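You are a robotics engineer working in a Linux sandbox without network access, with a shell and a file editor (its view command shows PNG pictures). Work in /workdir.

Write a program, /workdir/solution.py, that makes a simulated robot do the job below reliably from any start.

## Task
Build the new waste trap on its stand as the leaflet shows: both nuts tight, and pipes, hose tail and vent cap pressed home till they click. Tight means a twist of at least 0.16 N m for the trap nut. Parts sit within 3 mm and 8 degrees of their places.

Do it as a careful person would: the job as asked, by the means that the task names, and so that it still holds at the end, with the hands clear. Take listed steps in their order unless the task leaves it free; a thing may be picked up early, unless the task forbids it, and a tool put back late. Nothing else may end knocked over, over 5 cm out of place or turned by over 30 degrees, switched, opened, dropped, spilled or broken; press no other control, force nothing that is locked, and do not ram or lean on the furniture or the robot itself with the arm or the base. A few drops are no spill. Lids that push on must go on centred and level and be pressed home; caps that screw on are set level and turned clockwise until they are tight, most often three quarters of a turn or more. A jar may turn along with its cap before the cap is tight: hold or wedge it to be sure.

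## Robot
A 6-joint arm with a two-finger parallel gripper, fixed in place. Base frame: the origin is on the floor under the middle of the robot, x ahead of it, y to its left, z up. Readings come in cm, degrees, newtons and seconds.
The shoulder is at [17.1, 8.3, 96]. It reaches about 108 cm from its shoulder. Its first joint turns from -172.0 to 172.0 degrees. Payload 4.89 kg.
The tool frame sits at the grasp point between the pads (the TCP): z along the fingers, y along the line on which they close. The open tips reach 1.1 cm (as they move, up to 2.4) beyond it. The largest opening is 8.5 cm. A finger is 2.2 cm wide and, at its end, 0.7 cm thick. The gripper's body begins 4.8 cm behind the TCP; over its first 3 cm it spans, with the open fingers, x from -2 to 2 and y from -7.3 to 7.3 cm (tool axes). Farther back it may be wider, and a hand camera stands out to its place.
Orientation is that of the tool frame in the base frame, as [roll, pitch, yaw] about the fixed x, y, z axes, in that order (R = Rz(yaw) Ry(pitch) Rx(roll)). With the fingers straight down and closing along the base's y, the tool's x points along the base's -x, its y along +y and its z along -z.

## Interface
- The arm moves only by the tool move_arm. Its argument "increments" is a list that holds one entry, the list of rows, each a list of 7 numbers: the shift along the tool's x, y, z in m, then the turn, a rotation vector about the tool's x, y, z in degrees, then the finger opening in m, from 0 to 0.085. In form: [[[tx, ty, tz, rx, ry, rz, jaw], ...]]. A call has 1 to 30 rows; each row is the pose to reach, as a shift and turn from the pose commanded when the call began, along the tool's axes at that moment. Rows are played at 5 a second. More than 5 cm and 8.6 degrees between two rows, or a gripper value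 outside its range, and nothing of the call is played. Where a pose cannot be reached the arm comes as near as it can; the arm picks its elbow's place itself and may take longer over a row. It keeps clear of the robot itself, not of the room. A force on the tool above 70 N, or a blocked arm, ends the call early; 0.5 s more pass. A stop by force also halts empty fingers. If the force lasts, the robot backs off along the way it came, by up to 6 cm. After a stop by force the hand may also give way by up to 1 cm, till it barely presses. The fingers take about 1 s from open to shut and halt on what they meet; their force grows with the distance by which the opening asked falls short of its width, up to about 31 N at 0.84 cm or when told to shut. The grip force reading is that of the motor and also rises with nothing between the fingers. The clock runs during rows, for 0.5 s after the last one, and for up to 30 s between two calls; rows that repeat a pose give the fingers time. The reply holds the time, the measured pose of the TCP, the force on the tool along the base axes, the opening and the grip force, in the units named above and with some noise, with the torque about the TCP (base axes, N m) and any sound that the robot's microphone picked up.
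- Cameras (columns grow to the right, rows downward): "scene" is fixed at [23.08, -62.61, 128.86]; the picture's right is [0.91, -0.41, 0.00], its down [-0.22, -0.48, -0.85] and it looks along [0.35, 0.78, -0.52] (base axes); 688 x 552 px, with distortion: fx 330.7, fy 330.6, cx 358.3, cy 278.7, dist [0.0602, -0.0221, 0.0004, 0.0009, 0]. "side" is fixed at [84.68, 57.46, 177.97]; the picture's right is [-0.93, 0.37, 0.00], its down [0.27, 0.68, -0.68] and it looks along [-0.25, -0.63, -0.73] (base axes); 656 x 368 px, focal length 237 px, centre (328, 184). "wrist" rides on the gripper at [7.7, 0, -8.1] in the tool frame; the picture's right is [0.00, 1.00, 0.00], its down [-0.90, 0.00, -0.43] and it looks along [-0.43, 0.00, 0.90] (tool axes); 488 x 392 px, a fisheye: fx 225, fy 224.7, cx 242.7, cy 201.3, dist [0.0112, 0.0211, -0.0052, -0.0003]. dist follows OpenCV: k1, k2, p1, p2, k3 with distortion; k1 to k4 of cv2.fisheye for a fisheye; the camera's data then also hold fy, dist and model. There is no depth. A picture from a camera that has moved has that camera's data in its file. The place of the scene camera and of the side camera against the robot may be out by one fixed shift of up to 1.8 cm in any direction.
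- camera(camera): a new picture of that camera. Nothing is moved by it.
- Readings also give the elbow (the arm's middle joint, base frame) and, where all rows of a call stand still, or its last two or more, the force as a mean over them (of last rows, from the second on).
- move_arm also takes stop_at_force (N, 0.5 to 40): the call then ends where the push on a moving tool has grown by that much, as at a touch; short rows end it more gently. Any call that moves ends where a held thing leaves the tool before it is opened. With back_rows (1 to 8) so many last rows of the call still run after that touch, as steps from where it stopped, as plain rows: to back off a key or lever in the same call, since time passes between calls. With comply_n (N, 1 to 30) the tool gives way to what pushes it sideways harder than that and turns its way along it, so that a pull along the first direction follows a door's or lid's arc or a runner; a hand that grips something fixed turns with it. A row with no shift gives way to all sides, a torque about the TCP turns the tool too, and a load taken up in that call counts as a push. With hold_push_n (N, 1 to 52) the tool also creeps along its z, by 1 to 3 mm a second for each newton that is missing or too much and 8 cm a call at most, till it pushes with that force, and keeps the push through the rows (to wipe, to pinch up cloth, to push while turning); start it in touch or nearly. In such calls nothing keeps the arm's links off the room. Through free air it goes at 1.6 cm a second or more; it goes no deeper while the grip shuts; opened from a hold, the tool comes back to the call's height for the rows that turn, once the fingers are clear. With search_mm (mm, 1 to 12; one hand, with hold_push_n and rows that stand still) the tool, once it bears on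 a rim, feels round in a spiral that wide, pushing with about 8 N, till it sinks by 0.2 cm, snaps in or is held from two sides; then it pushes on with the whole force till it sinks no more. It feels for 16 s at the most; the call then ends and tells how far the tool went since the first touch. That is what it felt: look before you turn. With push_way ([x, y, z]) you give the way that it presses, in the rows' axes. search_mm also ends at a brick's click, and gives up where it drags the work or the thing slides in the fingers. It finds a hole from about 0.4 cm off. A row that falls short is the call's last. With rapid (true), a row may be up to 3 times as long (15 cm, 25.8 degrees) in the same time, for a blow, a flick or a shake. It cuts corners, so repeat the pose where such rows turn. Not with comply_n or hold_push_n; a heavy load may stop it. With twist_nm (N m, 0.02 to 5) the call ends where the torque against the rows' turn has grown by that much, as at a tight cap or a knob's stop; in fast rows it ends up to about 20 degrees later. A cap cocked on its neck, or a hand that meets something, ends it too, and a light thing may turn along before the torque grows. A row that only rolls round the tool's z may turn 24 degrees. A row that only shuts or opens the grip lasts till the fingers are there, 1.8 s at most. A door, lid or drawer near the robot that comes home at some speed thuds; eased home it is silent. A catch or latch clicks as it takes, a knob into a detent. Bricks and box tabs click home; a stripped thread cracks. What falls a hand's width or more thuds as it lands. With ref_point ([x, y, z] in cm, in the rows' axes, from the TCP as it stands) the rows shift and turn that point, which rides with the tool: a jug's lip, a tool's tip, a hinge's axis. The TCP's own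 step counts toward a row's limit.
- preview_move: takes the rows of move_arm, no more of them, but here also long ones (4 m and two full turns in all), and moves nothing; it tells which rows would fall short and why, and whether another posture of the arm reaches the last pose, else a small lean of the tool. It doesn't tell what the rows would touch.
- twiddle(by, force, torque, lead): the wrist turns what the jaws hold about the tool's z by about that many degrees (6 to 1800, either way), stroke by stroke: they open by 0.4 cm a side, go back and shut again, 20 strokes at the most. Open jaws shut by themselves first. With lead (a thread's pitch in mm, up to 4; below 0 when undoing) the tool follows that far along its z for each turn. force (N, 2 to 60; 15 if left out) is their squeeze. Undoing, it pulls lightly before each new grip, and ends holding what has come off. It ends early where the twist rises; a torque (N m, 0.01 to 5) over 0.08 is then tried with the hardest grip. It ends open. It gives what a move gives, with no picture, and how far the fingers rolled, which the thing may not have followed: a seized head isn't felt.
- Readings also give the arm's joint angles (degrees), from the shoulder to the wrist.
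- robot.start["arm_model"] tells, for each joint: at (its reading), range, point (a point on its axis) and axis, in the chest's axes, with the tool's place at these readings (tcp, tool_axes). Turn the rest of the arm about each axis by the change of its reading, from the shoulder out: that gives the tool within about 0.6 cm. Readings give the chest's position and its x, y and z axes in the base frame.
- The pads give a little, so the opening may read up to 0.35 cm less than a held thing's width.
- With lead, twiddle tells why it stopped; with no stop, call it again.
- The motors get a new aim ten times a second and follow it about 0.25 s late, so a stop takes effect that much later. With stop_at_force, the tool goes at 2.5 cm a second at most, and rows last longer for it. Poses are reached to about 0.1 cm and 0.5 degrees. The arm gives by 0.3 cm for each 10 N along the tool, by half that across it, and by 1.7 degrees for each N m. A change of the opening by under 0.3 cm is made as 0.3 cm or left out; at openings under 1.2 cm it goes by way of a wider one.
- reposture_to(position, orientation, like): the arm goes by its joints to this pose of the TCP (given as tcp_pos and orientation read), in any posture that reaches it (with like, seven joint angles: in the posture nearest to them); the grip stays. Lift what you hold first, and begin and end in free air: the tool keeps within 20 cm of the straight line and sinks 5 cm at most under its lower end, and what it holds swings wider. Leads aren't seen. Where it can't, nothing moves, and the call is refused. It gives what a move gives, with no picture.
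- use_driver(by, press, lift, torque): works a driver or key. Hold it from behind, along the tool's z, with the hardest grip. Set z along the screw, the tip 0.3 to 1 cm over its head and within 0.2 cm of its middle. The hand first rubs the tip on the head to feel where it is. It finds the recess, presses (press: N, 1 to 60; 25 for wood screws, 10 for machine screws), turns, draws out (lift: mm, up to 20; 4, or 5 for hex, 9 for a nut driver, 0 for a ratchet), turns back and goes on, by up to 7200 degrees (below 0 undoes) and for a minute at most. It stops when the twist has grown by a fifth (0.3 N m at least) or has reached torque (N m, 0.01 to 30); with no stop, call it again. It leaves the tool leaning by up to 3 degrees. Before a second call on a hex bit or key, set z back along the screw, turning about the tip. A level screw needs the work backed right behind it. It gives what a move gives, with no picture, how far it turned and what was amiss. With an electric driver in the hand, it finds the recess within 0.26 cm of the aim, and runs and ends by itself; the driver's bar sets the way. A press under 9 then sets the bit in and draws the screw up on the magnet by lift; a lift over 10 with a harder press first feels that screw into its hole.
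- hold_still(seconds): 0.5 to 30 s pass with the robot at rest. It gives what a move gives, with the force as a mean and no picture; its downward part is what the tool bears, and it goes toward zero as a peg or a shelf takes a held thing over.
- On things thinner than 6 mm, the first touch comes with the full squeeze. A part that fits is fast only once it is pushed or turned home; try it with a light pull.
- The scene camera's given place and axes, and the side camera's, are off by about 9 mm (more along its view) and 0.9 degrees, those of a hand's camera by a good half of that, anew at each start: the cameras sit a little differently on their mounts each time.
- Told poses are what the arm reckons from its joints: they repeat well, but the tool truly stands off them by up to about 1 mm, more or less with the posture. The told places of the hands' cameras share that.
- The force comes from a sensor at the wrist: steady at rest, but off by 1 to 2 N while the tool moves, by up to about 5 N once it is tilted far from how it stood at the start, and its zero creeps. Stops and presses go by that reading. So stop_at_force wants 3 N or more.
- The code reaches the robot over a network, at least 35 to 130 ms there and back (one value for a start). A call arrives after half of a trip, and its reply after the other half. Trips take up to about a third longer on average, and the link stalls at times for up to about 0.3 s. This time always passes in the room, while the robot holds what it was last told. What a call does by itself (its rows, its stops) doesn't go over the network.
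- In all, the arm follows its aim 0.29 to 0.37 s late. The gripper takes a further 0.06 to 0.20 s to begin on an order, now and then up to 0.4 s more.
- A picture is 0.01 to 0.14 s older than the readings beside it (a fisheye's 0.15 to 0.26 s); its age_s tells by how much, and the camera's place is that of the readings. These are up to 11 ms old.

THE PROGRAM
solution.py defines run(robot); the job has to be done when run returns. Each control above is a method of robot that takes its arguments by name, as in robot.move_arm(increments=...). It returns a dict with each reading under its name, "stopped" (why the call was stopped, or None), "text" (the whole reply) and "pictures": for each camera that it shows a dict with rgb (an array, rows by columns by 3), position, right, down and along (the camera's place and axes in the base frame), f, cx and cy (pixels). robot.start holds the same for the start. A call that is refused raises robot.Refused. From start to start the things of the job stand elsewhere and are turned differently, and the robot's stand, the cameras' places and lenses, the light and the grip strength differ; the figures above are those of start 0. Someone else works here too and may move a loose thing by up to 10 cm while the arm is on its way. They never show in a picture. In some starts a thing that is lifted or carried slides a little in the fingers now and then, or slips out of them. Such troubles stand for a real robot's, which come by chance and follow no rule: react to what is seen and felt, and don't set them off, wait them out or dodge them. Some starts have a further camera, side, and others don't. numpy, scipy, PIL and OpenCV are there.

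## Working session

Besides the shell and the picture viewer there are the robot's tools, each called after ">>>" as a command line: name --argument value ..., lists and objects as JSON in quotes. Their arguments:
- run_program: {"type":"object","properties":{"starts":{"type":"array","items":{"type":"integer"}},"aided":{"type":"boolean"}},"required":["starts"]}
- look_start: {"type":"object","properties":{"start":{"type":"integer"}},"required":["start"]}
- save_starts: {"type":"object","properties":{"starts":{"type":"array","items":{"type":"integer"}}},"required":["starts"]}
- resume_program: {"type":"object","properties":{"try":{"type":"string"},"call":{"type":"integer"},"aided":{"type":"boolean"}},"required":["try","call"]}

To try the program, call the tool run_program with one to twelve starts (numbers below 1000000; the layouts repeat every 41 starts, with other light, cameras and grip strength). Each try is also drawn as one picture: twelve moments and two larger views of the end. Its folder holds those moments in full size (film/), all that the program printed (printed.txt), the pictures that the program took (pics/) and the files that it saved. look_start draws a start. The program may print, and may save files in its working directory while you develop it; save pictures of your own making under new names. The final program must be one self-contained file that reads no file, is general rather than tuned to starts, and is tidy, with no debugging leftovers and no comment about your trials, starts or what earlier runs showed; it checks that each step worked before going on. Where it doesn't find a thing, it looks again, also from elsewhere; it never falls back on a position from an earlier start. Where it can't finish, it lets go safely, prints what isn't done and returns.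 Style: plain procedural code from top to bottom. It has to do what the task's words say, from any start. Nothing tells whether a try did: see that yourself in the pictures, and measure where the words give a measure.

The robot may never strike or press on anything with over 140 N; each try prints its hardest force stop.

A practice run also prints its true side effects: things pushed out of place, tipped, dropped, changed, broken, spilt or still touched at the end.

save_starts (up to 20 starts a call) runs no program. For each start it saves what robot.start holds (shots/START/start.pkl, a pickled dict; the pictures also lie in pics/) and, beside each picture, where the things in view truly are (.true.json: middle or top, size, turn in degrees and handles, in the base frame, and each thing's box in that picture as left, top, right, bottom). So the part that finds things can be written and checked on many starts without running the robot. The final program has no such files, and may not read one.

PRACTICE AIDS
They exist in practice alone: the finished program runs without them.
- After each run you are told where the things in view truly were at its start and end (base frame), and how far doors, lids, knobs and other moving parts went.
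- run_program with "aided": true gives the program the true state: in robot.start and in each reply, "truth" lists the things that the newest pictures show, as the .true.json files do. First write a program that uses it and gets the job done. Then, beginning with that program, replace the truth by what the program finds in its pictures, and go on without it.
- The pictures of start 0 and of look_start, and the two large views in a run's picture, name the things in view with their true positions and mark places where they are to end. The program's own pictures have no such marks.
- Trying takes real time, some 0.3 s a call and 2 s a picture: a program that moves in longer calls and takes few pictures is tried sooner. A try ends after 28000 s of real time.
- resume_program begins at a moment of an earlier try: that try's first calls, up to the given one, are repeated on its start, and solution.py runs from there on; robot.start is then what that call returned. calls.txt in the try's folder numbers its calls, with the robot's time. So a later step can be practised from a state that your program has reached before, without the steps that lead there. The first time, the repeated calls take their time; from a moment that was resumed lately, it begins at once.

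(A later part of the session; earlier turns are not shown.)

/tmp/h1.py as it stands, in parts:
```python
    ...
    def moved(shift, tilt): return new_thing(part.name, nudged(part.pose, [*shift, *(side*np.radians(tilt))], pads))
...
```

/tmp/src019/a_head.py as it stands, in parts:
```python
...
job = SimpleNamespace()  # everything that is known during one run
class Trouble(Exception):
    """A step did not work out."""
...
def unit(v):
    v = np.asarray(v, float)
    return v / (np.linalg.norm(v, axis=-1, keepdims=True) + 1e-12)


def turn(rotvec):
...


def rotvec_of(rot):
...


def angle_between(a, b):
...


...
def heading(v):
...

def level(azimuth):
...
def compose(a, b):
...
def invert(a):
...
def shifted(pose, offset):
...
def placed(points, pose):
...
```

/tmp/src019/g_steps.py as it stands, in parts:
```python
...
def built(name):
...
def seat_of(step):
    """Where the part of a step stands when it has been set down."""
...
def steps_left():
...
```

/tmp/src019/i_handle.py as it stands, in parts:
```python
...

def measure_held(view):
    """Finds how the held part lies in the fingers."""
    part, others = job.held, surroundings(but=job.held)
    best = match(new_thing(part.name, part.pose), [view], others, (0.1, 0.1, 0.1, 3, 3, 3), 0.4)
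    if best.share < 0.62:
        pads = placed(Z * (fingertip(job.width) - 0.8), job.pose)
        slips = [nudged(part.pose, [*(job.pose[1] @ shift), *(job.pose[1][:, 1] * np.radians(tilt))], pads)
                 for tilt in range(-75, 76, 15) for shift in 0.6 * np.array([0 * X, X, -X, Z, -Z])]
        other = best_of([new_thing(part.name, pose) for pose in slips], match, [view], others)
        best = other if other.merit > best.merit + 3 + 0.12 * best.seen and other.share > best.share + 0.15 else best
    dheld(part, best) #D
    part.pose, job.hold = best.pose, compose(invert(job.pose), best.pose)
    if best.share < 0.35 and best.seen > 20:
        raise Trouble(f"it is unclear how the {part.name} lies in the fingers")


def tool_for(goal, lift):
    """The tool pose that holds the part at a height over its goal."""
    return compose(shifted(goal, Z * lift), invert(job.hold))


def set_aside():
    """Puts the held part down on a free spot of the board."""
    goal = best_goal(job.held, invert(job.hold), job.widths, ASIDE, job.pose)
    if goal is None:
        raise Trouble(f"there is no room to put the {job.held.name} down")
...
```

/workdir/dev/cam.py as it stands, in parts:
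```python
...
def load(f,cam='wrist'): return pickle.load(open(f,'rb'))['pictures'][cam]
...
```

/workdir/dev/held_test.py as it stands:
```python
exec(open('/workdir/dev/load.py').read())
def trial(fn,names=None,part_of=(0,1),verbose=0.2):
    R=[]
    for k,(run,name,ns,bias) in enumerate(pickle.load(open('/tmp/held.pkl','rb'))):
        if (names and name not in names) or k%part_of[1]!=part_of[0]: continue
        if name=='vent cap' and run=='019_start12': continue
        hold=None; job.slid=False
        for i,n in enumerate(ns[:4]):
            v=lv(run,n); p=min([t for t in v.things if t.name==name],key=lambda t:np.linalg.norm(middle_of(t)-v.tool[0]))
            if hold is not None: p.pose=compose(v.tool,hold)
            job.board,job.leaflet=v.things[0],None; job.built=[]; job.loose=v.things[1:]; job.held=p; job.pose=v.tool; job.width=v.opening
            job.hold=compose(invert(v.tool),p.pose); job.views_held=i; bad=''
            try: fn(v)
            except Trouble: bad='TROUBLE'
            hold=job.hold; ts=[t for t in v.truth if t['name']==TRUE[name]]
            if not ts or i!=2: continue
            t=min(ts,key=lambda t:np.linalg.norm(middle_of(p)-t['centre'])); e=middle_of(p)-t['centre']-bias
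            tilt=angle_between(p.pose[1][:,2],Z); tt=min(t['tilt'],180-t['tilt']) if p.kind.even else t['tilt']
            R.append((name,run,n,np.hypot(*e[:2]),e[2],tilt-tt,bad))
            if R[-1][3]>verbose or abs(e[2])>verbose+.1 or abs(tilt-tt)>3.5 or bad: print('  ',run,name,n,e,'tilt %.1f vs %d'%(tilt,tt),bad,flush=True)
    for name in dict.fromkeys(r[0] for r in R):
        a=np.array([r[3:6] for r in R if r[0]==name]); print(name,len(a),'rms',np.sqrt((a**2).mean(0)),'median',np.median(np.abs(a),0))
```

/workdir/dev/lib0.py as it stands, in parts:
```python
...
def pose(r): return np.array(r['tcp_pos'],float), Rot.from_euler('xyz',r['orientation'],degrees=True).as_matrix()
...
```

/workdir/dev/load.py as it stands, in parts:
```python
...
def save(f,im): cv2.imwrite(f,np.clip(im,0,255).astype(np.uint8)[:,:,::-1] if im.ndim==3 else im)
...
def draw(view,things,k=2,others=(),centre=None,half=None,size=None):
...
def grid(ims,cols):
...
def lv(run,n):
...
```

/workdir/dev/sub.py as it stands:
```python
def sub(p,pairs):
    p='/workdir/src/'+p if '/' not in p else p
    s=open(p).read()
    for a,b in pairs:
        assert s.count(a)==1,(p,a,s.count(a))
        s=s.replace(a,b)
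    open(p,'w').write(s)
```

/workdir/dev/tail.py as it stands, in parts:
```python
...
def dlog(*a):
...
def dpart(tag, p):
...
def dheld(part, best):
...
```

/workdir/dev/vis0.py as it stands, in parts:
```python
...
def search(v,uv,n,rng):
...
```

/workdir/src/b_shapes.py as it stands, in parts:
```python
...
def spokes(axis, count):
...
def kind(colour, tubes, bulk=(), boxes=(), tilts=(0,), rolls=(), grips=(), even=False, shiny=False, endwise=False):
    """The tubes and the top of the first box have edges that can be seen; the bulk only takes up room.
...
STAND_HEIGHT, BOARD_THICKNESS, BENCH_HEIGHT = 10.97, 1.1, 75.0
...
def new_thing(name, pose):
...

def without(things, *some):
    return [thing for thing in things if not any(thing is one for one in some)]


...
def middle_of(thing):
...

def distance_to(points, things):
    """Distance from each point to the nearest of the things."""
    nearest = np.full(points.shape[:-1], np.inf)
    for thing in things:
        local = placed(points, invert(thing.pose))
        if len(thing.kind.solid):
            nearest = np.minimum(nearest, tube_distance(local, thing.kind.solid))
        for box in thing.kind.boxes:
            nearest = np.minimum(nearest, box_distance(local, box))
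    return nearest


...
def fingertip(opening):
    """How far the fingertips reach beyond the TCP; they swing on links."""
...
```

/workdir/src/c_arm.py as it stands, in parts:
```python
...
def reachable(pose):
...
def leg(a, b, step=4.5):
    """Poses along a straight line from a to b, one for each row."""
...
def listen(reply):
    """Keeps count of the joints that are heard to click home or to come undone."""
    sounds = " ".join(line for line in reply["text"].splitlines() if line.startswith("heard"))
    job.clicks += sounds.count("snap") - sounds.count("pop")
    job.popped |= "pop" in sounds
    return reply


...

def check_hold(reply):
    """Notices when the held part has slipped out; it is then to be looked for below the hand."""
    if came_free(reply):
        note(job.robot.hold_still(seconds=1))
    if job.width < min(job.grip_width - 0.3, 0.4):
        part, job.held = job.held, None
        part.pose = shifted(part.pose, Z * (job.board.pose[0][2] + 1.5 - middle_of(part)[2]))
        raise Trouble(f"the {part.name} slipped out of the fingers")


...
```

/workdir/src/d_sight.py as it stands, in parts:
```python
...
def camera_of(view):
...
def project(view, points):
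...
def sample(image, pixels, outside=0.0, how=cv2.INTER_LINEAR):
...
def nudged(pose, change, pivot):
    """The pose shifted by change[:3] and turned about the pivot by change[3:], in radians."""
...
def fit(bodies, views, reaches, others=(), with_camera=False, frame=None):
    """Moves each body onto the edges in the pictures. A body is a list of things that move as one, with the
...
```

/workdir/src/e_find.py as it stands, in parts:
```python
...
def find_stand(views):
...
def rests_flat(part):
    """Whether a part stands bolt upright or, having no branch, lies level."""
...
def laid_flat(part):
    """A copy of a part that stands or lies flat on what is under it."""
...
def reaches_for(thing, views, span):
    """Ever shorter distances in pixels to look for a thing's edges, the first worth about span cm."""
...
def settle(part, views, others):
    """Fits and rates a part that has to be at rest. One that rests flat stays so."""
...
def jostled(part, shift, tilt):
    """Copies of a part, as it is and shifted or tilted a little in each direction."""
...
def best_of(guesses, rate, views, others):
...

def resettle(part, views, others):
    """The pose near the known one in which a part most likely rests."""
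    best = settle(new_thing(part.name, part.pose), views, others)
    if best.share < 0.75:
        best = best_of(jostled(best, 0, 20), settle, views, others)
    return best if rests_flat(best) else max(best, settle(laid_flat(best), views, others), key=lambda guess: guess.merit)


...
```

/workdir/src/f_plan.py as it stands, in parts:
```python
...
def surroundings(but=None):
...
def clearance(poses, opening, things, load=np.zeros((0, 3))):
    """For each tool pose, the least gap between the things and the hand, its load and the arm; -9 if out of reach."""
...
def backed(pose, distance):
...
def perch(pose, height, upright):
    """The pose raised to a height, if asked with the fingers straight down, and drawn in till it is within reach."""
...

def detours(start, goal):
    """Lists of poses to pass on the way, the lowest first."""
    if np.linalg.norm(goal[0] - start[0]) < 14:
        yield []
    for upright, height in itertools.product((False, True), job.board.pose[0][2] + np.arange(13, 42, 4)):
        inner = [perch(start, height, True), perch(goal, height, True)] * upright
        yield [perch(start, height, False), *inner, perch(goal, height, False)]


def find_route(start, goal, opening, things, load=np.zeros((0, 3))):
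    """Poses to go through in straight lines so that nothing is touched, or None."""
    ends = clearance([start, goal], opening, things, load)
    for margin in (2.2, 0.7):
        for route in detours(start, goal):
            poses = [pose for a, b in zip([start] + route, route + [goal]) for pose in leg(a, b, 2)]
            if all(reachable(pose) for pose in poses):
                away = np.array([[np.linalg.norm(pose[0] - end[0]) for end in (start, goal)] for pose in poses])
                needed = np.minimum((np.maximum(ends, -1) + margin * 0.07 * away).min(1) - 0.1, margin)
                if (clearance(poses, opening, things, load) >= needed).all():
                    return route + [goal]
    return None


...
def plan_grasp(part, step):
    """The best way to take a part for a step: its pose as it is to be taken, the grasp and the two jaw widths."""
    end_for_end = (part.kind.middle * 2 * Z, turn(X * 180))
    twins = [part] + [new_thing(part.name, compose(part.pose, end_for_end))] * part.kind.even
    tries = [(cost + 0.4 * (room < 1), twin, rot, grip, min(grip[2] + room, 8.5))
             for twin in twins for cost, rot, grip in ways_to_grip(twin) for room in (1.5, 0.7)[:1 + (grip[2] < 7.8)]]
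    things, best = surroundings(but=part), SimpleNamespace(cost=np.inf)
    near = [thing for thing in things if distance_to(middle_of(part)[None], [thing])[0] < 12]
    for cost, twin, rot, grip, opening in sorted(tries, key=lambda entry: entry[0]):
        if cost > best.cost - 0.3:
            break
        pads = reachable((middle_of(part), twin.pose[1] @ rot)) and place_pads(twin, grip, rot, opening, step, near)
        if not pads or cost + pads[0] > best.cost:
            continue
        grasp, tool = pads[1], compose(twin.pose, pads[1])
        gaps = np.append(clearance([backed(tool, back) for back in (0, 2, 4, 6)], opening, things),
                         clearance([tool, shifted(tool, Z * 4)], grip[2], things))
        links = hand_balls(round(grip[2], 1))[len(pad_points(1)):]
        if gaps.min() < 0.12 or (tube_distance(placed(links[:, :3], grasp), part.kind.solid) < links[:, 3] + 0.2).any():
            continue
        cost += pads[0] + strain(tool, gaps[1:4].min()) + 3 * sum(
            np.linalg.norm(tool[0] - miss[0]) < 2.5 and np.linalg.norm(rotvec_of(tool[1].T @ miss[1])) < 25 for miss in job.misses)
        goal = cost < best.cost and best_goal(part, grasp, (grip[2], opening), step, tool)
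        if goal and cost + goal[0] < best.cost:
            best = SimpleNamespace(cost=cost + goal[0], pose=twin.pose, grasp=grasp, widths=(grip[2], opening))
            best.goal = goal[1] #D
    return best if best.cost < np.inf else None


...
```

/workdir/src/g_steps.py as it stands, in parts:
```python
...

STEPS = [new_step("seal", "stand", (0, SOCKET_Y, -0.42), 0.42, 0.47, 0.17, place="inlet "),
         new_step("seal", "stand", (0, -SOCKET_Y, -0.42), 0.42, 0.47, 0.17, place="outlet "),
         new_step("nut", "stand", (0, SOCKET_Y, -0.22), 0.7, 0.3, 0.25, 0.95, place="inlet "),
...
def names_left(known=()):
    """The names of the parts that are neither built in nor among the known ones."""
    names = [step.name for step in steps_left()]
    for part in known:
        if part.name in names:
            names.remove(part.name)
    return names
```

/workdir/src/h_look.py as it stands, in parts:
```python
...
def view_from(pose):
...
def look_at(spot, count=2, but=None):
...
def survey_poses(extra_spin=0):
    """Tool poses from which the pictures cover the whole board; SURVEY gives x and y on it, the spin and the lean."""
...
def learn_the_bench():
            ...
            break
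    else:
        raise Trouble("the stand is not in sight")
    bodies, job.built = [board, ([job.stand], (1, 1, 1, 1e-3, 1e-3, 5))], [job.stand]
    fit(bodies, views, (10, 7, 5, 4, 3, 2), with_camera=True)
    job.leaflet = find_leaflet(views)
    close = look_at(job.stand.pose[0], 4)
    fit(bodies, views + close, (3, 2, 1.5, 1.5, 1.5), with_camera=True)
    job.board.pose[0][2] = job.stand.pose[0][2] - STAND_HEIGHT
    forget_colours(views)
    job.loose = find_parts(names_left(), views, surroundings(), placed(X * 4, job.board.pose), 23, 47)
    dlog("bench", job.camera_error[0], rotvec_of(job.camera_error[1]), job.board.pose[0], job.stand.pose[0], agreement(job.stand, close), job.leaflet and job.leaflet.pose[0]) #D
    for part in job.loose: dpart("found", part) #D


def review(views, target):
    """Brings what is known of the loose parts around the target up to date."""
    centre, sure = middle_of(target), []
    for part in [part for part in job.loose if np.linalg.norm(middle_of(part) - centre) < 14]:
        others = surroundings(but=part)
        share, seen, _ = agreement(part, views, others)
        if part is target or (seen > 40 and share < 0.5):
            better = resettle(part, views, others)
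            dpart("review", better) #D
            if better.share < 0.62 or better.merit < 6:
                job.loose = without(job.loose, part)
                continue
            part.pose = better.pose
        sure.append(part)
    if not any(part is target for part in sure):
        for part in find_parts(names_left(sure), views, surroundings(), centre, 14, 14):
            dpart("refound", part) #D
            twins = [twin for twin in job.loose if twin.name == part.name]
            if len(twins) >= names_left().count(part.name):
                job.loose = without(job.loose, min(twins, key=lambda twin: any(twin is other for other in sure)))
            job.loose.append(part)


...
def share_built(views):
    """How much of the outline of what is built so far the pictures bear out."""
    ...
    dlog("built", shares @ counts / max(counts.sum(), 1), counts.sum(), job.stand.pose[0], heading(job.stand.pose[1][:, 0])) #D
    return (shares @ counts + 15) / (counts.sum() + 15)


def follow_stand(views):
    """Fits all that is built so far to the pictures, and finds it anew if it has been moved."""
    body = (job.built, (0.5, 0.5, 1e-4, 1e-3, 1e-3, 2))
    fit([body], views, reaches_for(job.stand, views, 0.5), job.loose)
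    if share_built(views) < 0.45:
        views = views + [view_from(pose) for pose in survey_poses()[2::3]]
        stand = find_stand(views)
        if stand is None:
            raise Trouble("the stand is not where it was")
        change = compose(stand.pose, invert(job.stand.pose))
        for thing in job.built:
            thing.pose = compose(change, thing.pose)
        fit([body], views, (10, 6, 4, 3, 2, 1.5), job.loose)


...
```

View /tmp/a.png

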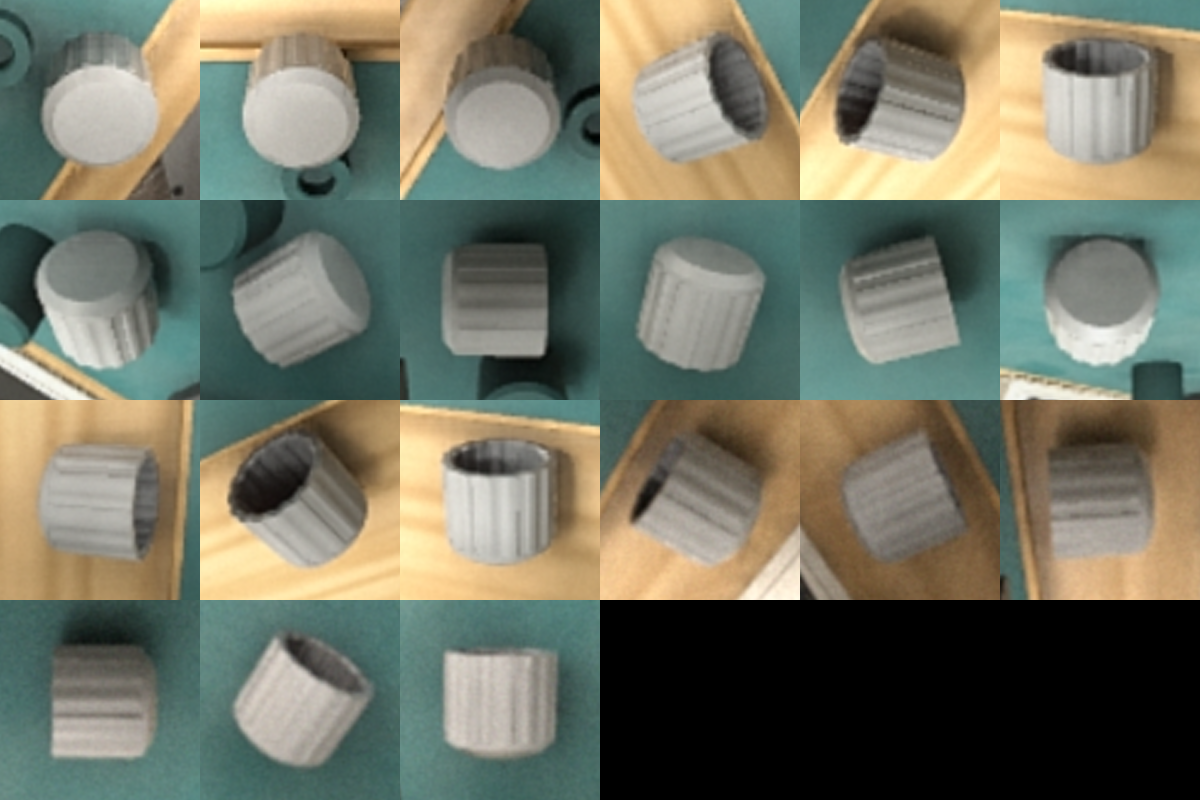

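```bash
cd /workdir; cat > /tmp/e.py <<'EOF'
exec(open('/workdir/dev/sub.py').read())
sub('b_shapes.py',[('''def distance_to(points, things):''','''def end_for_end(part):
    return new_thing(part.name, compose(part.pose, (part.kind.middle * 2 * Z, turn(X * 180))))


def distance_to(points, things):''')])
sub('c_arm.py',[('''    job.popped |= "pop" in sounds
''','''    job.in_doubt |= "pop" in sounds
'''),
('''        check_hold(reply)
    return reply
''','''        check_hold(reply)
    if "blocked" in str(reply["stopped"]):
        raise Trouble("the arm is blocked")
    return reply
''')])
sub('e_find.py',[('''def resettle(part, views, others):
    """The pose near the known one in which a part most likely rests."""
    best = settle(new_thing(part.name, part.pose), views, others)
    if best.share < 0.75:
        best = best_of(jostled(best, 0, 20), settle, views, others)
    return best if rests_flat(best) else max(best, settle(laid_flat(best), views, others), key=lambda guess: guess.merit)
''','''def hollow_on_top(cap, views):
    """Whether the open end of a standing vent cap points up; that end is dark inside its rim."""
    axis = cap.pose[1][:, 2] * np.sign(cap.pose[1][2, 2])
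    rings = [middle_of(cap) + axis * 1.5 + spokes(axis, 24) * radius for radius in (1.15, 1.58)]
    inside, rim = np.array([[np.median(sample(view.rgb, project(view, ring))) for view in views] for ring in rings])
    return np.median(inside / (rim + 1)) < 0.75


def resettle(part, views, others):
    """The pose near the known one in which a part most likely rests."""
    guesses = [new_thing(part.name, part.pose)] + [end_for_end(part)] * (part.name in ("nut", "vent cap"))
    best = best_of(guesses, settle, views, others)
    if best.share < 0.75:
        best = best_of(jostled(best, 0, 20), settle, views, others)
    if not rests_flat(best):
        best = max(best, settle(laid_flat(best), views, others), key=lambda guess: guess.merit)
    upright = best.pose[1][2, 2]
    if part.name == "vent cap" and abs(upright) > 0.8 and hollow_on_top(best, views) == (upright > 0):
        best.pose = end_for_end(best).pose
    return best
''')])
sub('f_plan.py',[('''def detours(start, goal):
    """Lists of poses to pass on the way, the lowest first."""
    if np.linalg.norm(goal[0] - start[0]) < 14:
        yield []
    for upright, height in itertools.product((False, True), job.board.pose[0][2] + np.arange(13, 42, 4)):
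        inner = [perch(start, height, True), perch(goal, height, True)] * upright
        yield [perch(start, height, False), *inner, perch(goal, height, False)]


def find_route(start, goal, opening, things, load=np.zeros((0, 3))):
    """Poses to go through in straight lines so that nothing is touched, or None."""
    ends = clearance([start, goal], opening, things, load)
    for margin in (2.2, 0.7):
        for route in detours(start, goal):
            poses = [pose for a, b in zip([start] + route, route + [goal]) for pose in leg(a, b, 2)]
            if all(reachable(pose) for pose in poses):
                away = np.array([[np.linalg.norm(pose[0] - end[0]) for end in (start, goal)] for pose in poses])
                needed = np.minimum((np.maximum(ends, -1) + margin * 0.07 * away).min(1) - 0.1, margin)
                if (clearance(poses, opening, things, load) >= needed).all():
                    return route + [goal]
    return None
''','''def is_clear(route, margin, gaps_at):
    """Whether straight lines through the poses keep a margin from everything; near the two ends less will do."""
    poses, ends = [pose for a, b in zip(route, route[1:]) for pose in leg(a, b, 2)], [route[0], route[-1]]
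    if not all(reachable(pose) for pose in poses):
        return False
    away = np.array([[np.linalg.norm(pose[0] - end[0]) for end in ends] for pose in poses])
    needed = np.minimum((np.maximum(gaps_at(ends), -1) + margin * 0.07 * away).min(1) - 0.1, margin)
    return (gaps_at(poses) >= needed).all()


def way_out(pose, gaps_at):
    """The pose itself or, if something hangs over it, one close by from which the hand can rise."""
    options = [pose, backed(pose, 8)] + [shifted(pose, level(azimuth) * 8) for azimuth in range(0, 360, 45)]
    return next((option for option in options
                 if is_clear([pose, option, perch(option, BENCH_HEIGHT + 30, False)], 0.7, gaps_at)), pose)


def detours(start, goal, gaps_at):
    """Lists of poses to pass on the way, the lowest first."""
    if np.linalg.norm(goal[0] - start[0]) < 14:
        yield []
    first, last = way_out(start, gaps_at), way_out(goal, gaps_at)
    for upright, height in itertools.product((False, True), job.board.pose[0][2] + np.arange(13, 42, 4)):
        inner = [perch(first, height, True), perch(last, height, True)] * upright
        yield [first, perch(first, height, False), *inner, perch(last, height, False), last]


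def find_route(start, goal, opening, things, load=np.zeros((0, 3))):
    """Poses to go through in straight lines so that nothing is touched, or None."""
    gaps_at = functools.partial(clearance, opening=opening, things=things, load=load)
    return next((route + [goal] for margin in (2.2, 0.7) for route in detours(start, goal, gaps_at)
                 if is_clear([start, *route, goal], margin, gaps_at)), None)
'''),
('''    end_for_end = (part.kind.middle * 2 * Z, turn(X * 180))
    twins = [part] + [new_thing(part.name, compose(part.pose, end_for_end))] * part.kind.even
''','''    twins = [part] + [end_for_end(part)] * part.kind.even
''')])
sub('g_steps.py',[('0.42, 0.47, 0.17, place="inlet "','0.42, 0.47, 0.24, place="inlet "'),('0.42, 0.47, 0.17, place="outlet "','0.42, 0.47, 0.24, place="outlet "'),
('''            names.remove(part.name)
    return names
''','''            names.remove(part.name)
    return names


def stranded_parts():
    """The far-off parts that the arm could not take across the trap as it will stand when their turn comes."""
    now, stranded = (job.built, job.loose), []
    for step in steps_left():
        part = next((part for part in job.loose if part.name == step.name), None)
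        if part and np.linalg.norm((middle_of(part) - job.arm.base)[:2]) > 85 and not plan_grasp(part, step):
            stranded.append(part)
        job.built, job.loose = job.built + [new_thing(step.name, seat_of(step))], without(job.loose, part)
    job.built, job.loose = now
    return stranded
''')])
sub('h_look.py',[('''    job.board.pose[0][2] = job.stand.pose[0][2] - STAND_HEIGHT
''','''    job.board.pose[0][2], job.stand_spot = job.stand.pose[0][2] - STAND_HEIGHT, job.stand.pose[0]
'''),
('''    return (shares @ counts + 15) / (counts.sum() + 15)
''','''    return (shares @ counts + 40) / (counts.sum() + 40)
'''),
('''def follow_stand(views):
    """Fits all that is built so far to the pictures, and finds it anew if it has been moved."""
    body = (job.built, (0.5, 0.5, 1e-4, 1e-3, 1e-3, 2))
    fit([body], views, reaches_for(job.stand, views, 0.5), job.loose)
    if share_built(views) < 0.45:
        views = views + [view_from(pose) for pose in survey_poses()[2::3]]
        stand = find_stand(views)
        if stand is None:
            raise Trouble("the stand is not where it was")
        change = compose(stand.pose, invert(job.stand.pose))
        for thing in job.built:
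            thing.pose = compose(change, thing.pose)
        fit([body], views, (10, 6, 4, 3, 2, 1.5), job.loose)
''','''def carry(things, pose):
    """Moves the things as one, so that the first of them gets the pose."""
    change = compose(pose, invert(things[0].pose))
    for thing in things:
        thing.pose = compose(change, thing.pose)


def follow_stand(views):
    """Fits all that is built so far to the pictures. If it has been moved, its heading is measured anew too."""
    fit([(job.built, (0.5, 0.5, 1e-4, 1e-3, 1e-3, 1e-3))], views, reaches_for(job.stand, views, 0.5), job.loose)
    if share_built(views) < 0.45:
        views = views + [view_from(pose) for pose in survey_poses()[2::3]]
        stand = find_stand(views)
        if stand is None:
            raise Trouble("the stand is not where it was")
        carry(job.built, stand.pose)
    elif np.linalg.norm(job.stand.pose[0] - job.stand_spot) < 0.22:
        return
    views, firm = views + look_at(job.stand.pose[0], 3), copies_of(job.built[:5])
    fit([(firm, (1, 1, 1e-4, 1e-3, 1e-3, 4))], views, (10, 6, 4, 3, 2, 1.5), job.built[5:] + job.loose)
    carry(job.built, firm[0].pose)
    job.stand_spot = job.stand.pose[0]
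    dlog("STAND MOVED", job.stand.pose[0], heading(job.stand.pose[1][:, 0])) #D
''')])
sub('b_shapes.py',[('''def without(things, *some):''','''def copies_of(things):
    return [new_thing(thing.name, thing.pose) for thing in things]


def without(things, *some):''')])
EOF
python3 /tmp/e.py
cat > /tmp/c2.py <<'EOF'
exec(open('/workdir/dev/load.py').read())
import re
for f in sorted(glob.glob('runs/01[89]*/log.txt')):
    run=f.split('/')[1]; out=run
    for l in open(f):
        if ' final nut' in l:
            n=int(l.split()[1][1:]); m=np.array(re.search(r'\[(.*?)\]',l).group(1).split(),float)
            v=lv(run,n); p=min([t for t in v.things if t.name=='nut'],key=lambda t:np.linalg.norm(middle_of(t)-m))
            vs=[lv(run,k) for k in (n-2,n-1)]
            job.board=v.things[0]; oth=without(v.things,p); job.stand=[t for t in v.things if t.name=='stand'][0]
            a,b=settle(new_thing('nut',p.pose),vs,oth),settle(end_for_end(p),vs,oth); out+=' | t%.0f m %.0f/%.0f'%(angle_between(p.pose[1][:,2],Z),a.merit,b.merit)
    print(out)
EOF
python3 /tmp/c2.py
```

```text
018_start0 | t0 m 74/3 | t5 m 43/13 | t0 m 58/-2
018_start1 | t16 m 43/-5 | t22 m 40/3
018_start2 | t0 m 77/-4 | t166 m 49/3 | t90 m 41/28 | t21 m 55/-13
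018_start4 | t0 m 70/-8 | t21 m 52/-17
019_start10 | t0 m 65/-3 | t0 m 78/7
019_start12 | t0 m 60/-13 | t0 m 63/-17
019_start13 | t0 m 67/-2 | t0 m 70/-9
019_start2 | t1 m 74/-4 | t22 m 49/-5
019_start28 | t0 m 64/-18 | t0 m 59/-24
019_start3 | t0 m 54/-28 | t0 m 49/-26
019_start40 | t0 m 52/-18 | t0 m 63/-6
019_start5 | t0 m 63/-6 | t0 m 71/8
019_start6 | t0 m 57/-22 | t0 m 68/-5 | t0 m 66/-12
019_start7 | t0 m 67/14 | t0 m 66/1
019_start8 | t1 m 63/-4 | t0 m 68/-2
019_start9 | t0 m 64/-18 | t0 m 77/-2
```

```bash
cd /workdir; cat > /tmp/e.py <<'EOF'
exec(open('/workdir/dev/sub.py').read())
s=open('/workdir/src/i_handle.py').read()
a=s.index('def measure_held'); b=s.index('def tool_for')
s=s[:a]+'''def measure_held(view):
    """Finds how the held part lies in the fingers; it may have slid along the pads or swung between them."""
    part, others = job.held, surroundings(but=job.held)
    pads, side = placed(Z * (fingertip(job.width) - 0.8), job.pose), job.pose[1][:, 1]
    across = unit(np.cross(side, pads - camera_of(view)[0]))
    frame = pads, np.array([across, side, np.cross(across, side)]).T

    def rated(shifts, tilts, leeway):
        poses = [nudged(part.pose, [*shift, *(side * np.radians(tilt))], pads) for shift in shifts for tilt in tilts]
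        return best_of([new_thing(part.name, pose) for pose in poses],
                       functools.partial(match, leeway=leeway, span=0.4, frame=frame), [view], others)

    best, other = (rated([0 * X], tilts, (0.1, 0.05, 0.02, 1.5, 4, 1.5)) for tilts in ([0], [-6, 6]))
    best = other if other.merit > best.merit + 2 + 0.05 * best.seen else best
    if best.share < 0.62 or abs((placed(placed(pads, invert(part.pose)), best.pose) - pads) @ across) > 0.17:
        tilts = [0, 10, -10, 20, -20] + [35, -35, 50, -50, 65, -65] * (part.kind.size > 5)
        other = rated([0 * X, *(0.5 * spokes(side, 8))], tilts, (0.2, 0.1, 0.15, 2, 6, 2))
        best = other if other.merit > best.merit + 3 + 0.12 * best.seen and other.share > best.share + 0.15 else best
    dheld(part, best) #D
    part.pose, job.hold = best.pose, compose(invert(job.pose), best.pose)
    if best.share < 0.35 and best.seen > 20:
        raise Trouble(f"it is unclear how the {part.name} lies in the fingers")


'''+s[b:]
open('/workdir/src/i_handle.py','w').write(s)
sub('i_handle.py',[('(part.kind.size > 5)','int(part.kind.size > 5)')])
sub('h_look.py',[('''            dpart("refound", part) #D
''','''            part = resettle(part, views, surroundings())
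            dpart("refound", part) #D
''')])
EOF
python3 /tmp/e.py; cat > /tmp/h2.py <<'EOF'
exec(open('/workdir/dev/held_test.py').read())
if sys.argv[1]=='old':
    s=open('/tmp/src019/i_handle.py').read(); exec(s[s.index('def measure_held'):s.index('def tool_for')])
t=time.time(); trial(measure_held); print(time.time()-t)
EOF
export OMP_NUM_THREADS=1; python3 /tmp/h2.py old > /tmp/o1 2>&1 & python3 /tmp/h2.py new > /tmp/o2 2>&1; wait; tail -12 /tmp/o1; cat /tmp/o2
```

```text
seal 32 rms [0.06 0.05 0.64] median [0.06 0.04 0.52]
nut 33 rms [0.13 0.08 0.82] median [0.13 0.03 0.4 ]
inlet pipe 17 rms [0.14 0.05 1.32] median [0.08 0.04 0.28]
outlet tee 18 rms [0.11 0.11 0.8 ] median [0.1  0.09 0.69]
check valve 17 rms [0.16 0.1  6.84] median [0.06 0.1  1.4 ]
vent float 17 rms [0.1  0.1  1.55] median [0.07 0.07 0.64]
hose tail 18 rms [0.18 0.08 1.65] median [0.08 0.05 0.63]
vent cap 15 rms [0.11 0.1  0.7 ] median [0.08 0.09 0.38]
gasket 16 rms [0.05 0.06 0.68] median [0.05 0.04 0.6 ]
bowl 19 rms [0.08 0.05 0.57] median [0.06 0.05 0.57]
strainer 15 rms [0.06 0.08 0.57] median [0.05 0.07 0.51]
17.740084886550903
   018_start0 outlet tee 88 [-0.05  0.6   0.44] tilt 10.4 vs 0 
   018_start1 nut 37 [-0.21 -0.02  0.27] tilt 0.5 vs 2 
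   018_start2 outlet tee 102 [-0.08  0.76  0.32] tilt 10.0 vs 1 
   019_start28 check valve 97 [ 0.1   0.14 -0.09] tilt 13.0 vs 3 
   019_start40 outlet tee 79 [-0.03 -0.24  0.17] tilt 5.2 vs 0 
   019_start40 vent float 104 [0.25 0.01 0.07] tilt 1.2 vs 6 
   019_start5 outlet tee 92 [ 0.23  0.02 -0.02] tilt 0.9 vs 1 
   019_start9 inlet pipe 73 [0.27 0.01 0.1 ] tilt 1.4 vs 0 
   019_start9 hose tail 160 [ 0.55 -0.14  0.22] tilt 0.3 vs 0 
seal 32 rms [0.06 0.08 0.68] median [0.05 0.06 0.49]
nut 33 rms [0.09 0.1  0.72] median [0.07 0.08 0.52]
inlet pipe 17 rms [0.1  0.08 0.98] median [0.08 0.06 0.49]
outlet tee 18 rms [0.26 0.19 3.65] median [0.14 0.16 0.71]
check valve 17 rms [0.08 0.09 2.79] median [0.07 0.08 0.96]
vent float 17 rms [0.09 0.1  1.6 ] median [0.07 0.07 0.61]
hose tail 18 rms [0.16 0.08 0.87] median [0.06 0.04 0.55]
vent cap 15 rms [0.09 0.06 0.89] median [0.05 0.05 0.71]
gasket 16 rms [0.05 0.05 0.77] median [0.04 0.03 0.7 ]
bowl 19 rms [0.07 0.06 0.52] median [0.06 0.04 0.48]
strainer 15 rms [0.06 0.1  0.52] median [0.06 0.1  0.47]
41.83826971054077
```

```bash
cd /workdir; cat > /tmp/h3.py <<'EOF'
exec(open('/workdir/dev/held_test.py').read())
ims=[]
def dheld(part,best):
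    print('    ',(middle_of(best)-middle_of(part))@job.pose[1], rotvec_of(best.pose[1]@part.pose[1].T)@job.pose[1],'sh %.2f n %d m %.0f'%(best.share,best.seen,best.merit))
def mh(v):
    measure_held(v); ims.append(draw(v,[job.held],others=surroundings(but=job.held),centre=middle_of(job.held),half=8,size=400))
H=pickle.load(open('/tmp/held.pkl','rb'))
import builtins
_l=pickle.load
def ld(f):
    o=_l(f)
    return [h for h in o if h[0] in ('018_start0','018_start2','019_start40')] if f.name=='/tmp/held.pkl' else o
pickle.load=ld
trial(mh,['outlet tee']); save('/tmp/a.png',grid(ims[:12],4))
EOF
python3 /tmp/h3.py
```

```text
     [-0.17 -0.06 -0.49] [ 0.47 -5.99  0.68] sh 0.82 n 38 m 29
     [-0.17  0.16 -0.28] [-0.12 -3.03 -1.69] sh 0.75 n 37 m 33
     [0.83 0.07 1.15] [ 1.9  19.52 -1.91] sh 0.80 n 56 m 48
   018_start0 outlet tee 88 [-0.05  0.6   0.44] tilt 10.4 vs 0 
     [-0.    0.02  0.02] [-0.56 -0.4  -0.67] sh 0.77 n 123 m 39
     [ 0.01 -0.01  0.04] [-0.14 -0.29  0.26] sh 0.75 n 128 m 40
     [ 0.33 -0.05  0.55] [-0.06  9.01  0.73] sh 0.55 n 61 m 33
     [-0.02  0.01 -0.01] [-0.12  0.32  0.2 ] sh 0.53 n 60 m 22
     [-0.02  0.07  0.02] [-0.19  0.74 -0.48] sh 0.68 n 64 m 41
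   018_start2 outlet tee 102 [-0.08  0.76  0.32] tilt 10.0 vs 1 
     [-0.03  0.06 -0.02] [ 0.53 -0.08 -0.94] sh 0.66 n 55 m 32
     [-0.02 -0.02 -0.06] [-1.   -2.16  1.34] sh 0.89 n 39 m 45
     [-0.2  -0.03 -0.23] [-0.68 -3.28  0.82] sh 0.94 n 70 m 43
     [-0.02 -0.02 -0.01] [-0.28  0.01  0.17] sh 0.97 n 68 m 44
   019_start40 outlet tee 79 [-0.03 -0.24  0.17] tilt 5.2 vs 0 
     [-0.04 -0.02 -0.05] [ 0.   -0.29  0.27] sh 0.78 n 67 m 40
outlet tee 3 rms [0.58 0.33 8.51] median [0.6  0.32 9.01]
```

View /tmp/a.png

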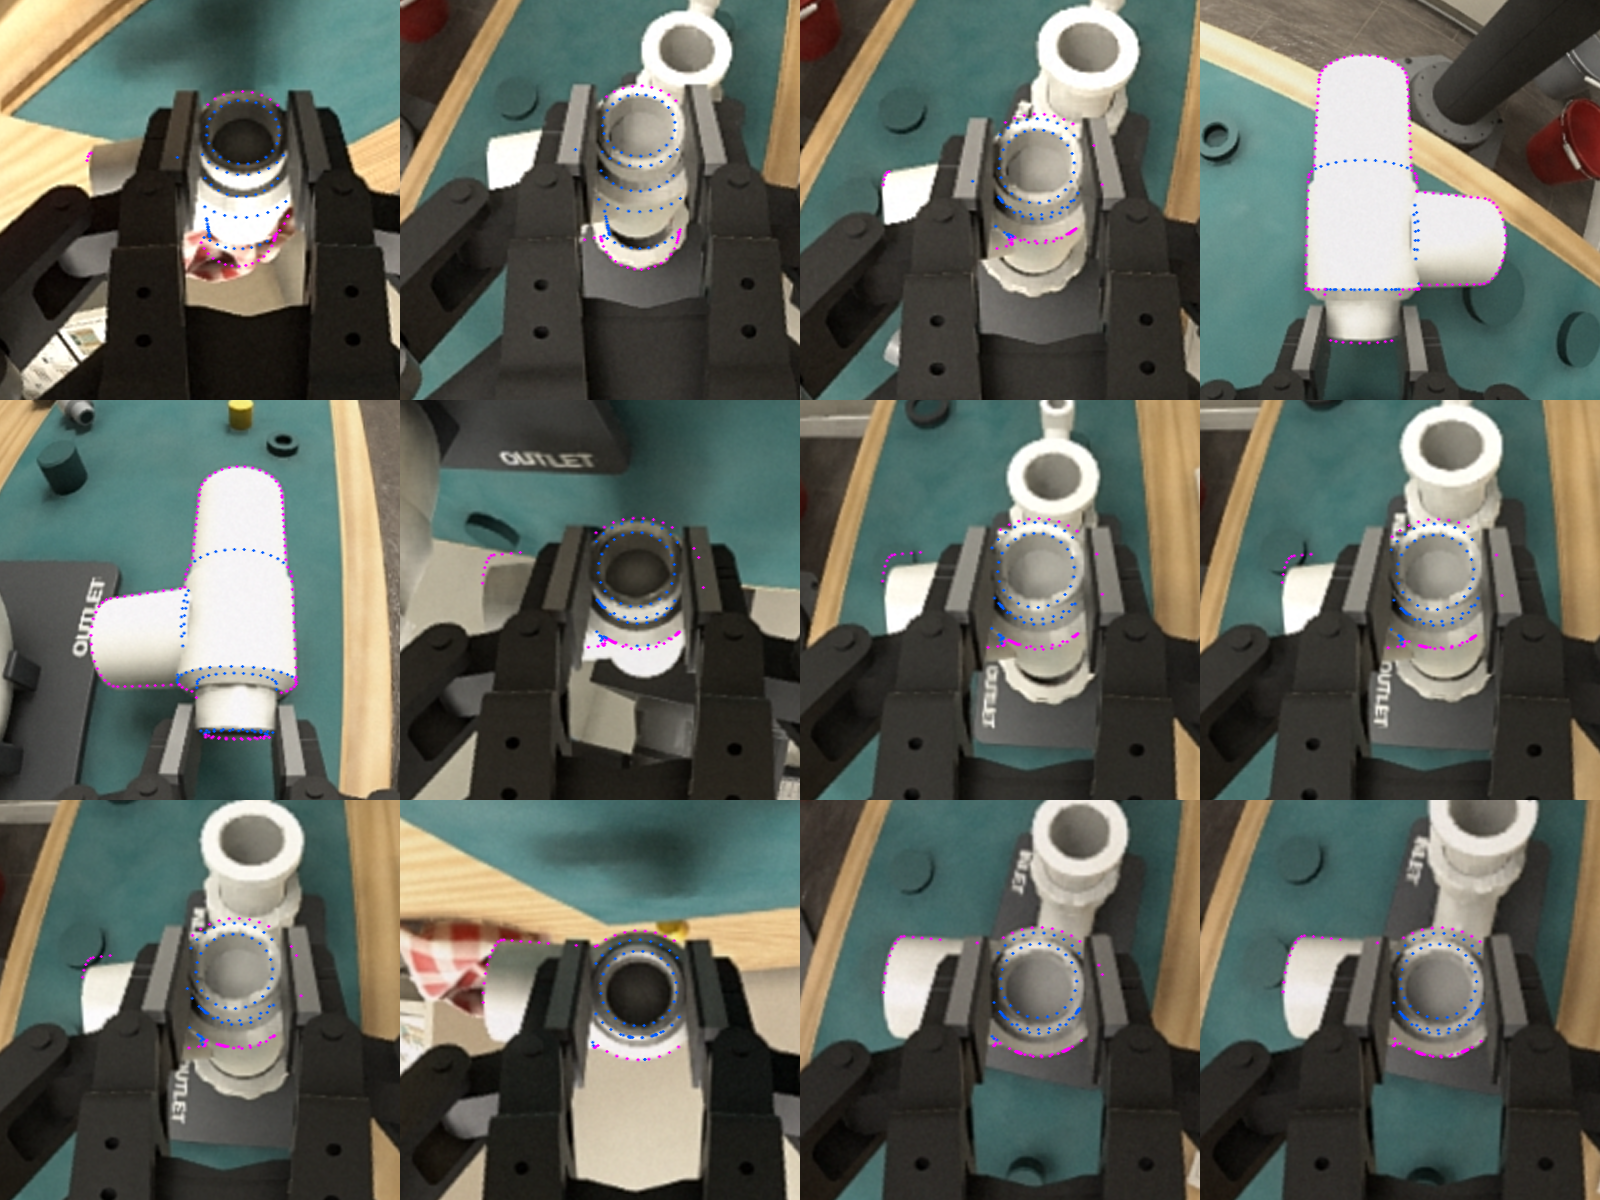

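```bash
cd /workdir; cat /tmp/f0.py; python3 -c "
import pickle; o=pickle.load(open('/tmp/final.pkl','rb')); print(type(o),len(o)); print(list(o.items())[0] if isinstance(o,dict) else o[0])"
```

```text
exec(open('/workdir/dev/load.py').read())
R={}; out={}
for run,name,ns,bias in pickle.load(open('/tmp/held.pkl','rb')):
    vs=[lv(run,ns[0]-k) for k in (3,2,1)]; v=vs[2]; tool=lv(run,ns[0]).tool
    p=min([t for t in v.things if t.name==name],key=lambda t:np.linalg.norm(middle_of(t)-tool[0]+Z*4))
    job.board=v.things[0]; job.stand=[t for t in v.things if t.name=='stand'][0]; others=without(v.things,p)
    b=resettle(p,vs[:2],others); settle(b,vs,others); out[run,ns[0]]=b.pose
    ts=[t for t in v.truth if t['name']==TRUE[name]]
    if not ts: continue
    t=min(ts,key=lambda t:np.linalg.norm(middle_of(p)-t['centre'])); T=t['tilt']; a=angle_between(b.pose[1][:,2],Z); d=min(a-T,180-a-T,key=abs); e=middle_of(b)-t['centre']-bias
    if abs(d)>1.5 or np.abs(e).max()>.15: R.setdefault(name,[]).append('%s v%d:%d%+.0f e%s sh%.2f'%(run[2:3]+run[9:],ns[0],T,d,e,b.share))
for k,v in R.items(): print(k,' | '.join(v))
pickle.dump(out,open('/tmp/final.pkl','wb'))
<class 'dict'> 249
(('018_start0', 19), (array([58.06374238,  5.63958548, 75.9326027 ]), array([[ 1.00000000e+00, -5.51519317e-08, -4.79718869e-08],
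       [ 5.51519313e-08,  1.00000000e+00, -8.80652681e-09],
       [ 4.79718874e-08,  8.80652416e-09,  1.00000000e+00]])))
```

```bash
cd /workdir; export OMP_NUM_THREADS=1; python3 /tmp/f0.py | cut -c1-600; python3 - <<'EOF'
exec(open('/workdir/dev/sub.py').read())
sub('/workdir/dev/held_test.py',[("            if hold is not None: p.pose=compose(v.tool,hold)\n","            p.pose=compose(v.tool,hold) if hold is not None else shifted(FINAL[run,n],Z*4)\n"),("def trial(","FINAL=pickle.load(open('/tmp/final.pkl','rb'))\ndef trial(")])
EOF
cat > /tmp/h2.py <<'EOF'
exec(open('/workdir/dev/held_test.py').read())
s=open('/tmp/src019/i_handle.py' if sys.argv[1]=='old' else '/workdir/src/i_handle.py').read(); s=s[s.index('def measure_held'):s.index('def tool_for')]
for a,b in zip(sys.argv[2::2],sys.argv[3::2]): assert a in s; s=s.replace(a,b)
exec(s); print(sys.argv[1:])
trial(measure_held)
EOF
(python3 /tmp/h2.py old; python3 /tmp/h2.py new) > /tmp/o1 2>&1 & (python3 /tmp/h2.py new '[-6, 6]' '[0]';  python3 /tmp/h2.py new '[-6, 6]' '[0]' '0.1, 0.05, 0.02, 1.5, 4, 1.5' '0.1, 0.05, 0.03, 1, 1.5, 1') > /tmp/o2 2>&1; wait; cat /tmp/o1 /tmp/o2 | sed 's/median.*//'
```

```text
inlet pipe 82 v67:2-2 e[0.04 0.14 0.02] sh0.66 | 92 v59:2-2 e[ 0.05  0.13 -0.01] sh0.68
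bowl 82 v204:58+2 e[ 0.02 -0.09 -0.03] sh0.68
vent cap 912 v157:180-0 e[0.   0.02 0.28] sh0.71 | 912 v171:180-0 e[-0.03  0.12  0.19] sh0.76 | 912 v185:180-0 e[-0.05  0.01  0.3 ] sh0.68 | 912 v199:180-0 e[-0.01 -0.03  0.24] sh0.76 | 912 v213:180-1 e[0.06 0.08 0.24] sh0.73 | 912 v227:180-0 e[-0.13  0.01  0.32] sh0.68 | 912 v241:180-0 e[-0.02  0.03  0.22] sh0.80 | 912 v251:180-0 e[0.06 0.03 0.28] sh0.71 | 97 v142:90-4 e[ 0.1  -0.06 -0.04] sh0.75
hose tail 928 v115:112+2 e[ 0.24  0.06 -0.25] sh0.63
['old']
   019_start28 hose tail 121 [ 0.29 -0.04  0.04] tilt 0.5 vs 2 
   019_start28 bowl 180 [ 0.17  0.13 -0.06] tilt 0.6 vs 0 
   019_start40 vent float 104 [0.23 0.01 0.08] tilt 6.0 vs 6 
   019_start5 nut 51 [-0.15  0.19  0.16] tilt 0.9 vs 1 
   019_start7 nut 50 [-0.17 -0.13  0.01] tilt 0.6 vs 1 
   019_start7 vent cap 148 [ 0.22  0.06 -0.01] tilt 1.0 vs 2 
   019_start8 inlet pipe 62 [ 0.14 -0.31  0.04] tilt 0.9 vs 6 
   019_start8 hose tail 162 [ 0.23 -0.05  0.18] tilt 4.2 vs 3 
   019_start9 inlet pipe 73 [0.26 0.01 0.1 ] tilt 0.4 vs 0 
   019_start9 hose tail 160 [ 0.47 -0.14  0.19] tilt 1.1 vs 0 
seal 32 rms [0.06 0.05 0.63] 
nut 33 rms [0.13 0.08 0.84] 
inlet pipe 17 rms [0.14 0.05 1.32] 
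outlet tee 18 rms [0.11 0.1  0.83] 
check valve 17 rms [0.08 0.09 1.51] 
vent float 17 rms [0.1  0.1  0.96] 
hose tail 18 rms [0.16 0.08 0.81] 
vent cap 15 rms [0.11 0.09 0.89] 
gasket 16 rms [0.05 0.06 0.67] 
bowl 19 rms [0.08 0.05 0.62] 
strainer 15 rms [0.06 0.09 0.57] 
['new']
   018_start0 hose tail 127 [ 0.21  0.02 -0.04] tilt 8.7 vs 0 
   018_start2 outlet tee 102 [-0.06  0.76  0.32] tilt 9.9 vs 1 
   019_start28 outlet tee 81 [-0.06 -0.22  0.25] tilt 4.2 vs 1 
   019_start28 check valve 97 [ 0.1   0.15 -0.07] tilt 12.8 vs 3 
   019_start40 outlet tee 79 [-0.04 -0.24  0.13] tilt 5.2 vs 0 
   019_start5 outlet tee 92 [ 0.23  0.02 -0.02] tilt 1.0 vs 1 
   019_start5 check valve 105 [ 0.22 -0.04  0.08] tilt 8.9 vs 2 
   019_start9 inlet pipe 73 [0.28 0.   0.1 ] tilt 2.1 vs 0 
   019_start9 hose tail 160 [ 0.66 -0.19  0.26] tilt 0.8 vs 0 
seal 32 rms [0.06 0.08 0.74] 
nut 33 rms [0.09 0.08 0.68] 
inlet pipe 17 rms [0.11 0.09 1.16] 
outlet tee 18 rms [0.22 0.16 2.73] 
check valve 17 rms [0.09 0.09 3.27] 
vent float 17 rms [0.08 0.1  1.04] 
hose tail 18 rms [0.19 0.1  2.2 ] 
vent cap 15 rms [0.08 0.05 0.84] 
gasket 16 rms [0.05 0.05 0.76] 
bowl 19 rms [0.08 0.05 0.62] 
strainer 15 rms [0.07 0.1  0.5 ] 
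['new', '[-6, 6]', '[0]']
   018_start2 vent cap 166 [0.06 0.05 0.04] tilt 3.9 vs 0 
   019_start5 outlet tee 92 [ 0.23  0.02 -0.02] tilt 1.0 vs 1 
   019_start5 check valve 105 [-0.04  0.34 -0.34] tilt 2.7 vs 2 
   019_start8 inlet pipe 62 [ 0.14 -0.32  0.05] tilt 0.9 vs 6 
   019_start9 inlet pipe 73 [0.28 0.   0.1 ] tilt 2.1 vs 0 
seal 32 rms [0.05 0.08 0.74] 
nut 33 rms [0.09 0.08 0.77] 
inlet pipe 17 rms [0.13 0.09 1.68] 
outlet tee 18 rms [0.11 0.14 0.74] 
check valve 17 rms [0.1  0.13 1.54] 
vent float 17 rms [0.08 0.1  0.66] 
hose tail 18 rms [0.09 0.07 0.65] 
vent cap 15 rms [0.08 0.05 1.27] 
gasket 16 rms [0.05 0.05 0.76] 
bowl 19 rms [0.08 0.05 0.62] 
strainer 15 rms [0.07 0.1  0.5 ] 
['new', '[-6, 6]', '[0]', '0.1, 0.05, 0.02, 1.5, 4, 1.5', '0.1, 0.05, 0.03, 1, 1.5, 1']
   019_start5 outlet tee 92 [ 0.22  0.02 -0.02] tilt 1.0 vs 1 
   019_start7 nut 50 [-0.17 -0.12 -0.02] tilt 0.4 vs 1 
   019_start8 inlet pipe 62 [ 0.14 -0.32  0.05] tilt 0.9 vs 6 
   019_start9 inlet pipe 73 [0.27 0.   0.1 ] tilt 1.8 vs 0 
   019_start9 hose tail 160 [ 0.66 -0.19  0.24] tilt 2.3 vs 0 
seal 32 rms [0.05 0.08 0.69] 
nut 33 rms [0.09 0.07 0.57] 
inlet pipe 17 rms [0.13 0.08 1.6 ] 
outlet tee 18 rms [0.11 0.14 0.76] 
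check valve 17 rms [0.08 0.09 1.04] 
vent float 17 rms [0.09 0.1  0.74] 
hose tail 18 rms [0.18 0.09 0.83] 
vent cap 15 rms [0.08 0.05 0.67] 
gasket 16 rms [0.06 0.05 0.74] 
bowl 19 rms [0.08 0.05 0.59] 
strainer 15 rms [0.06 0.1  0.54] 
```

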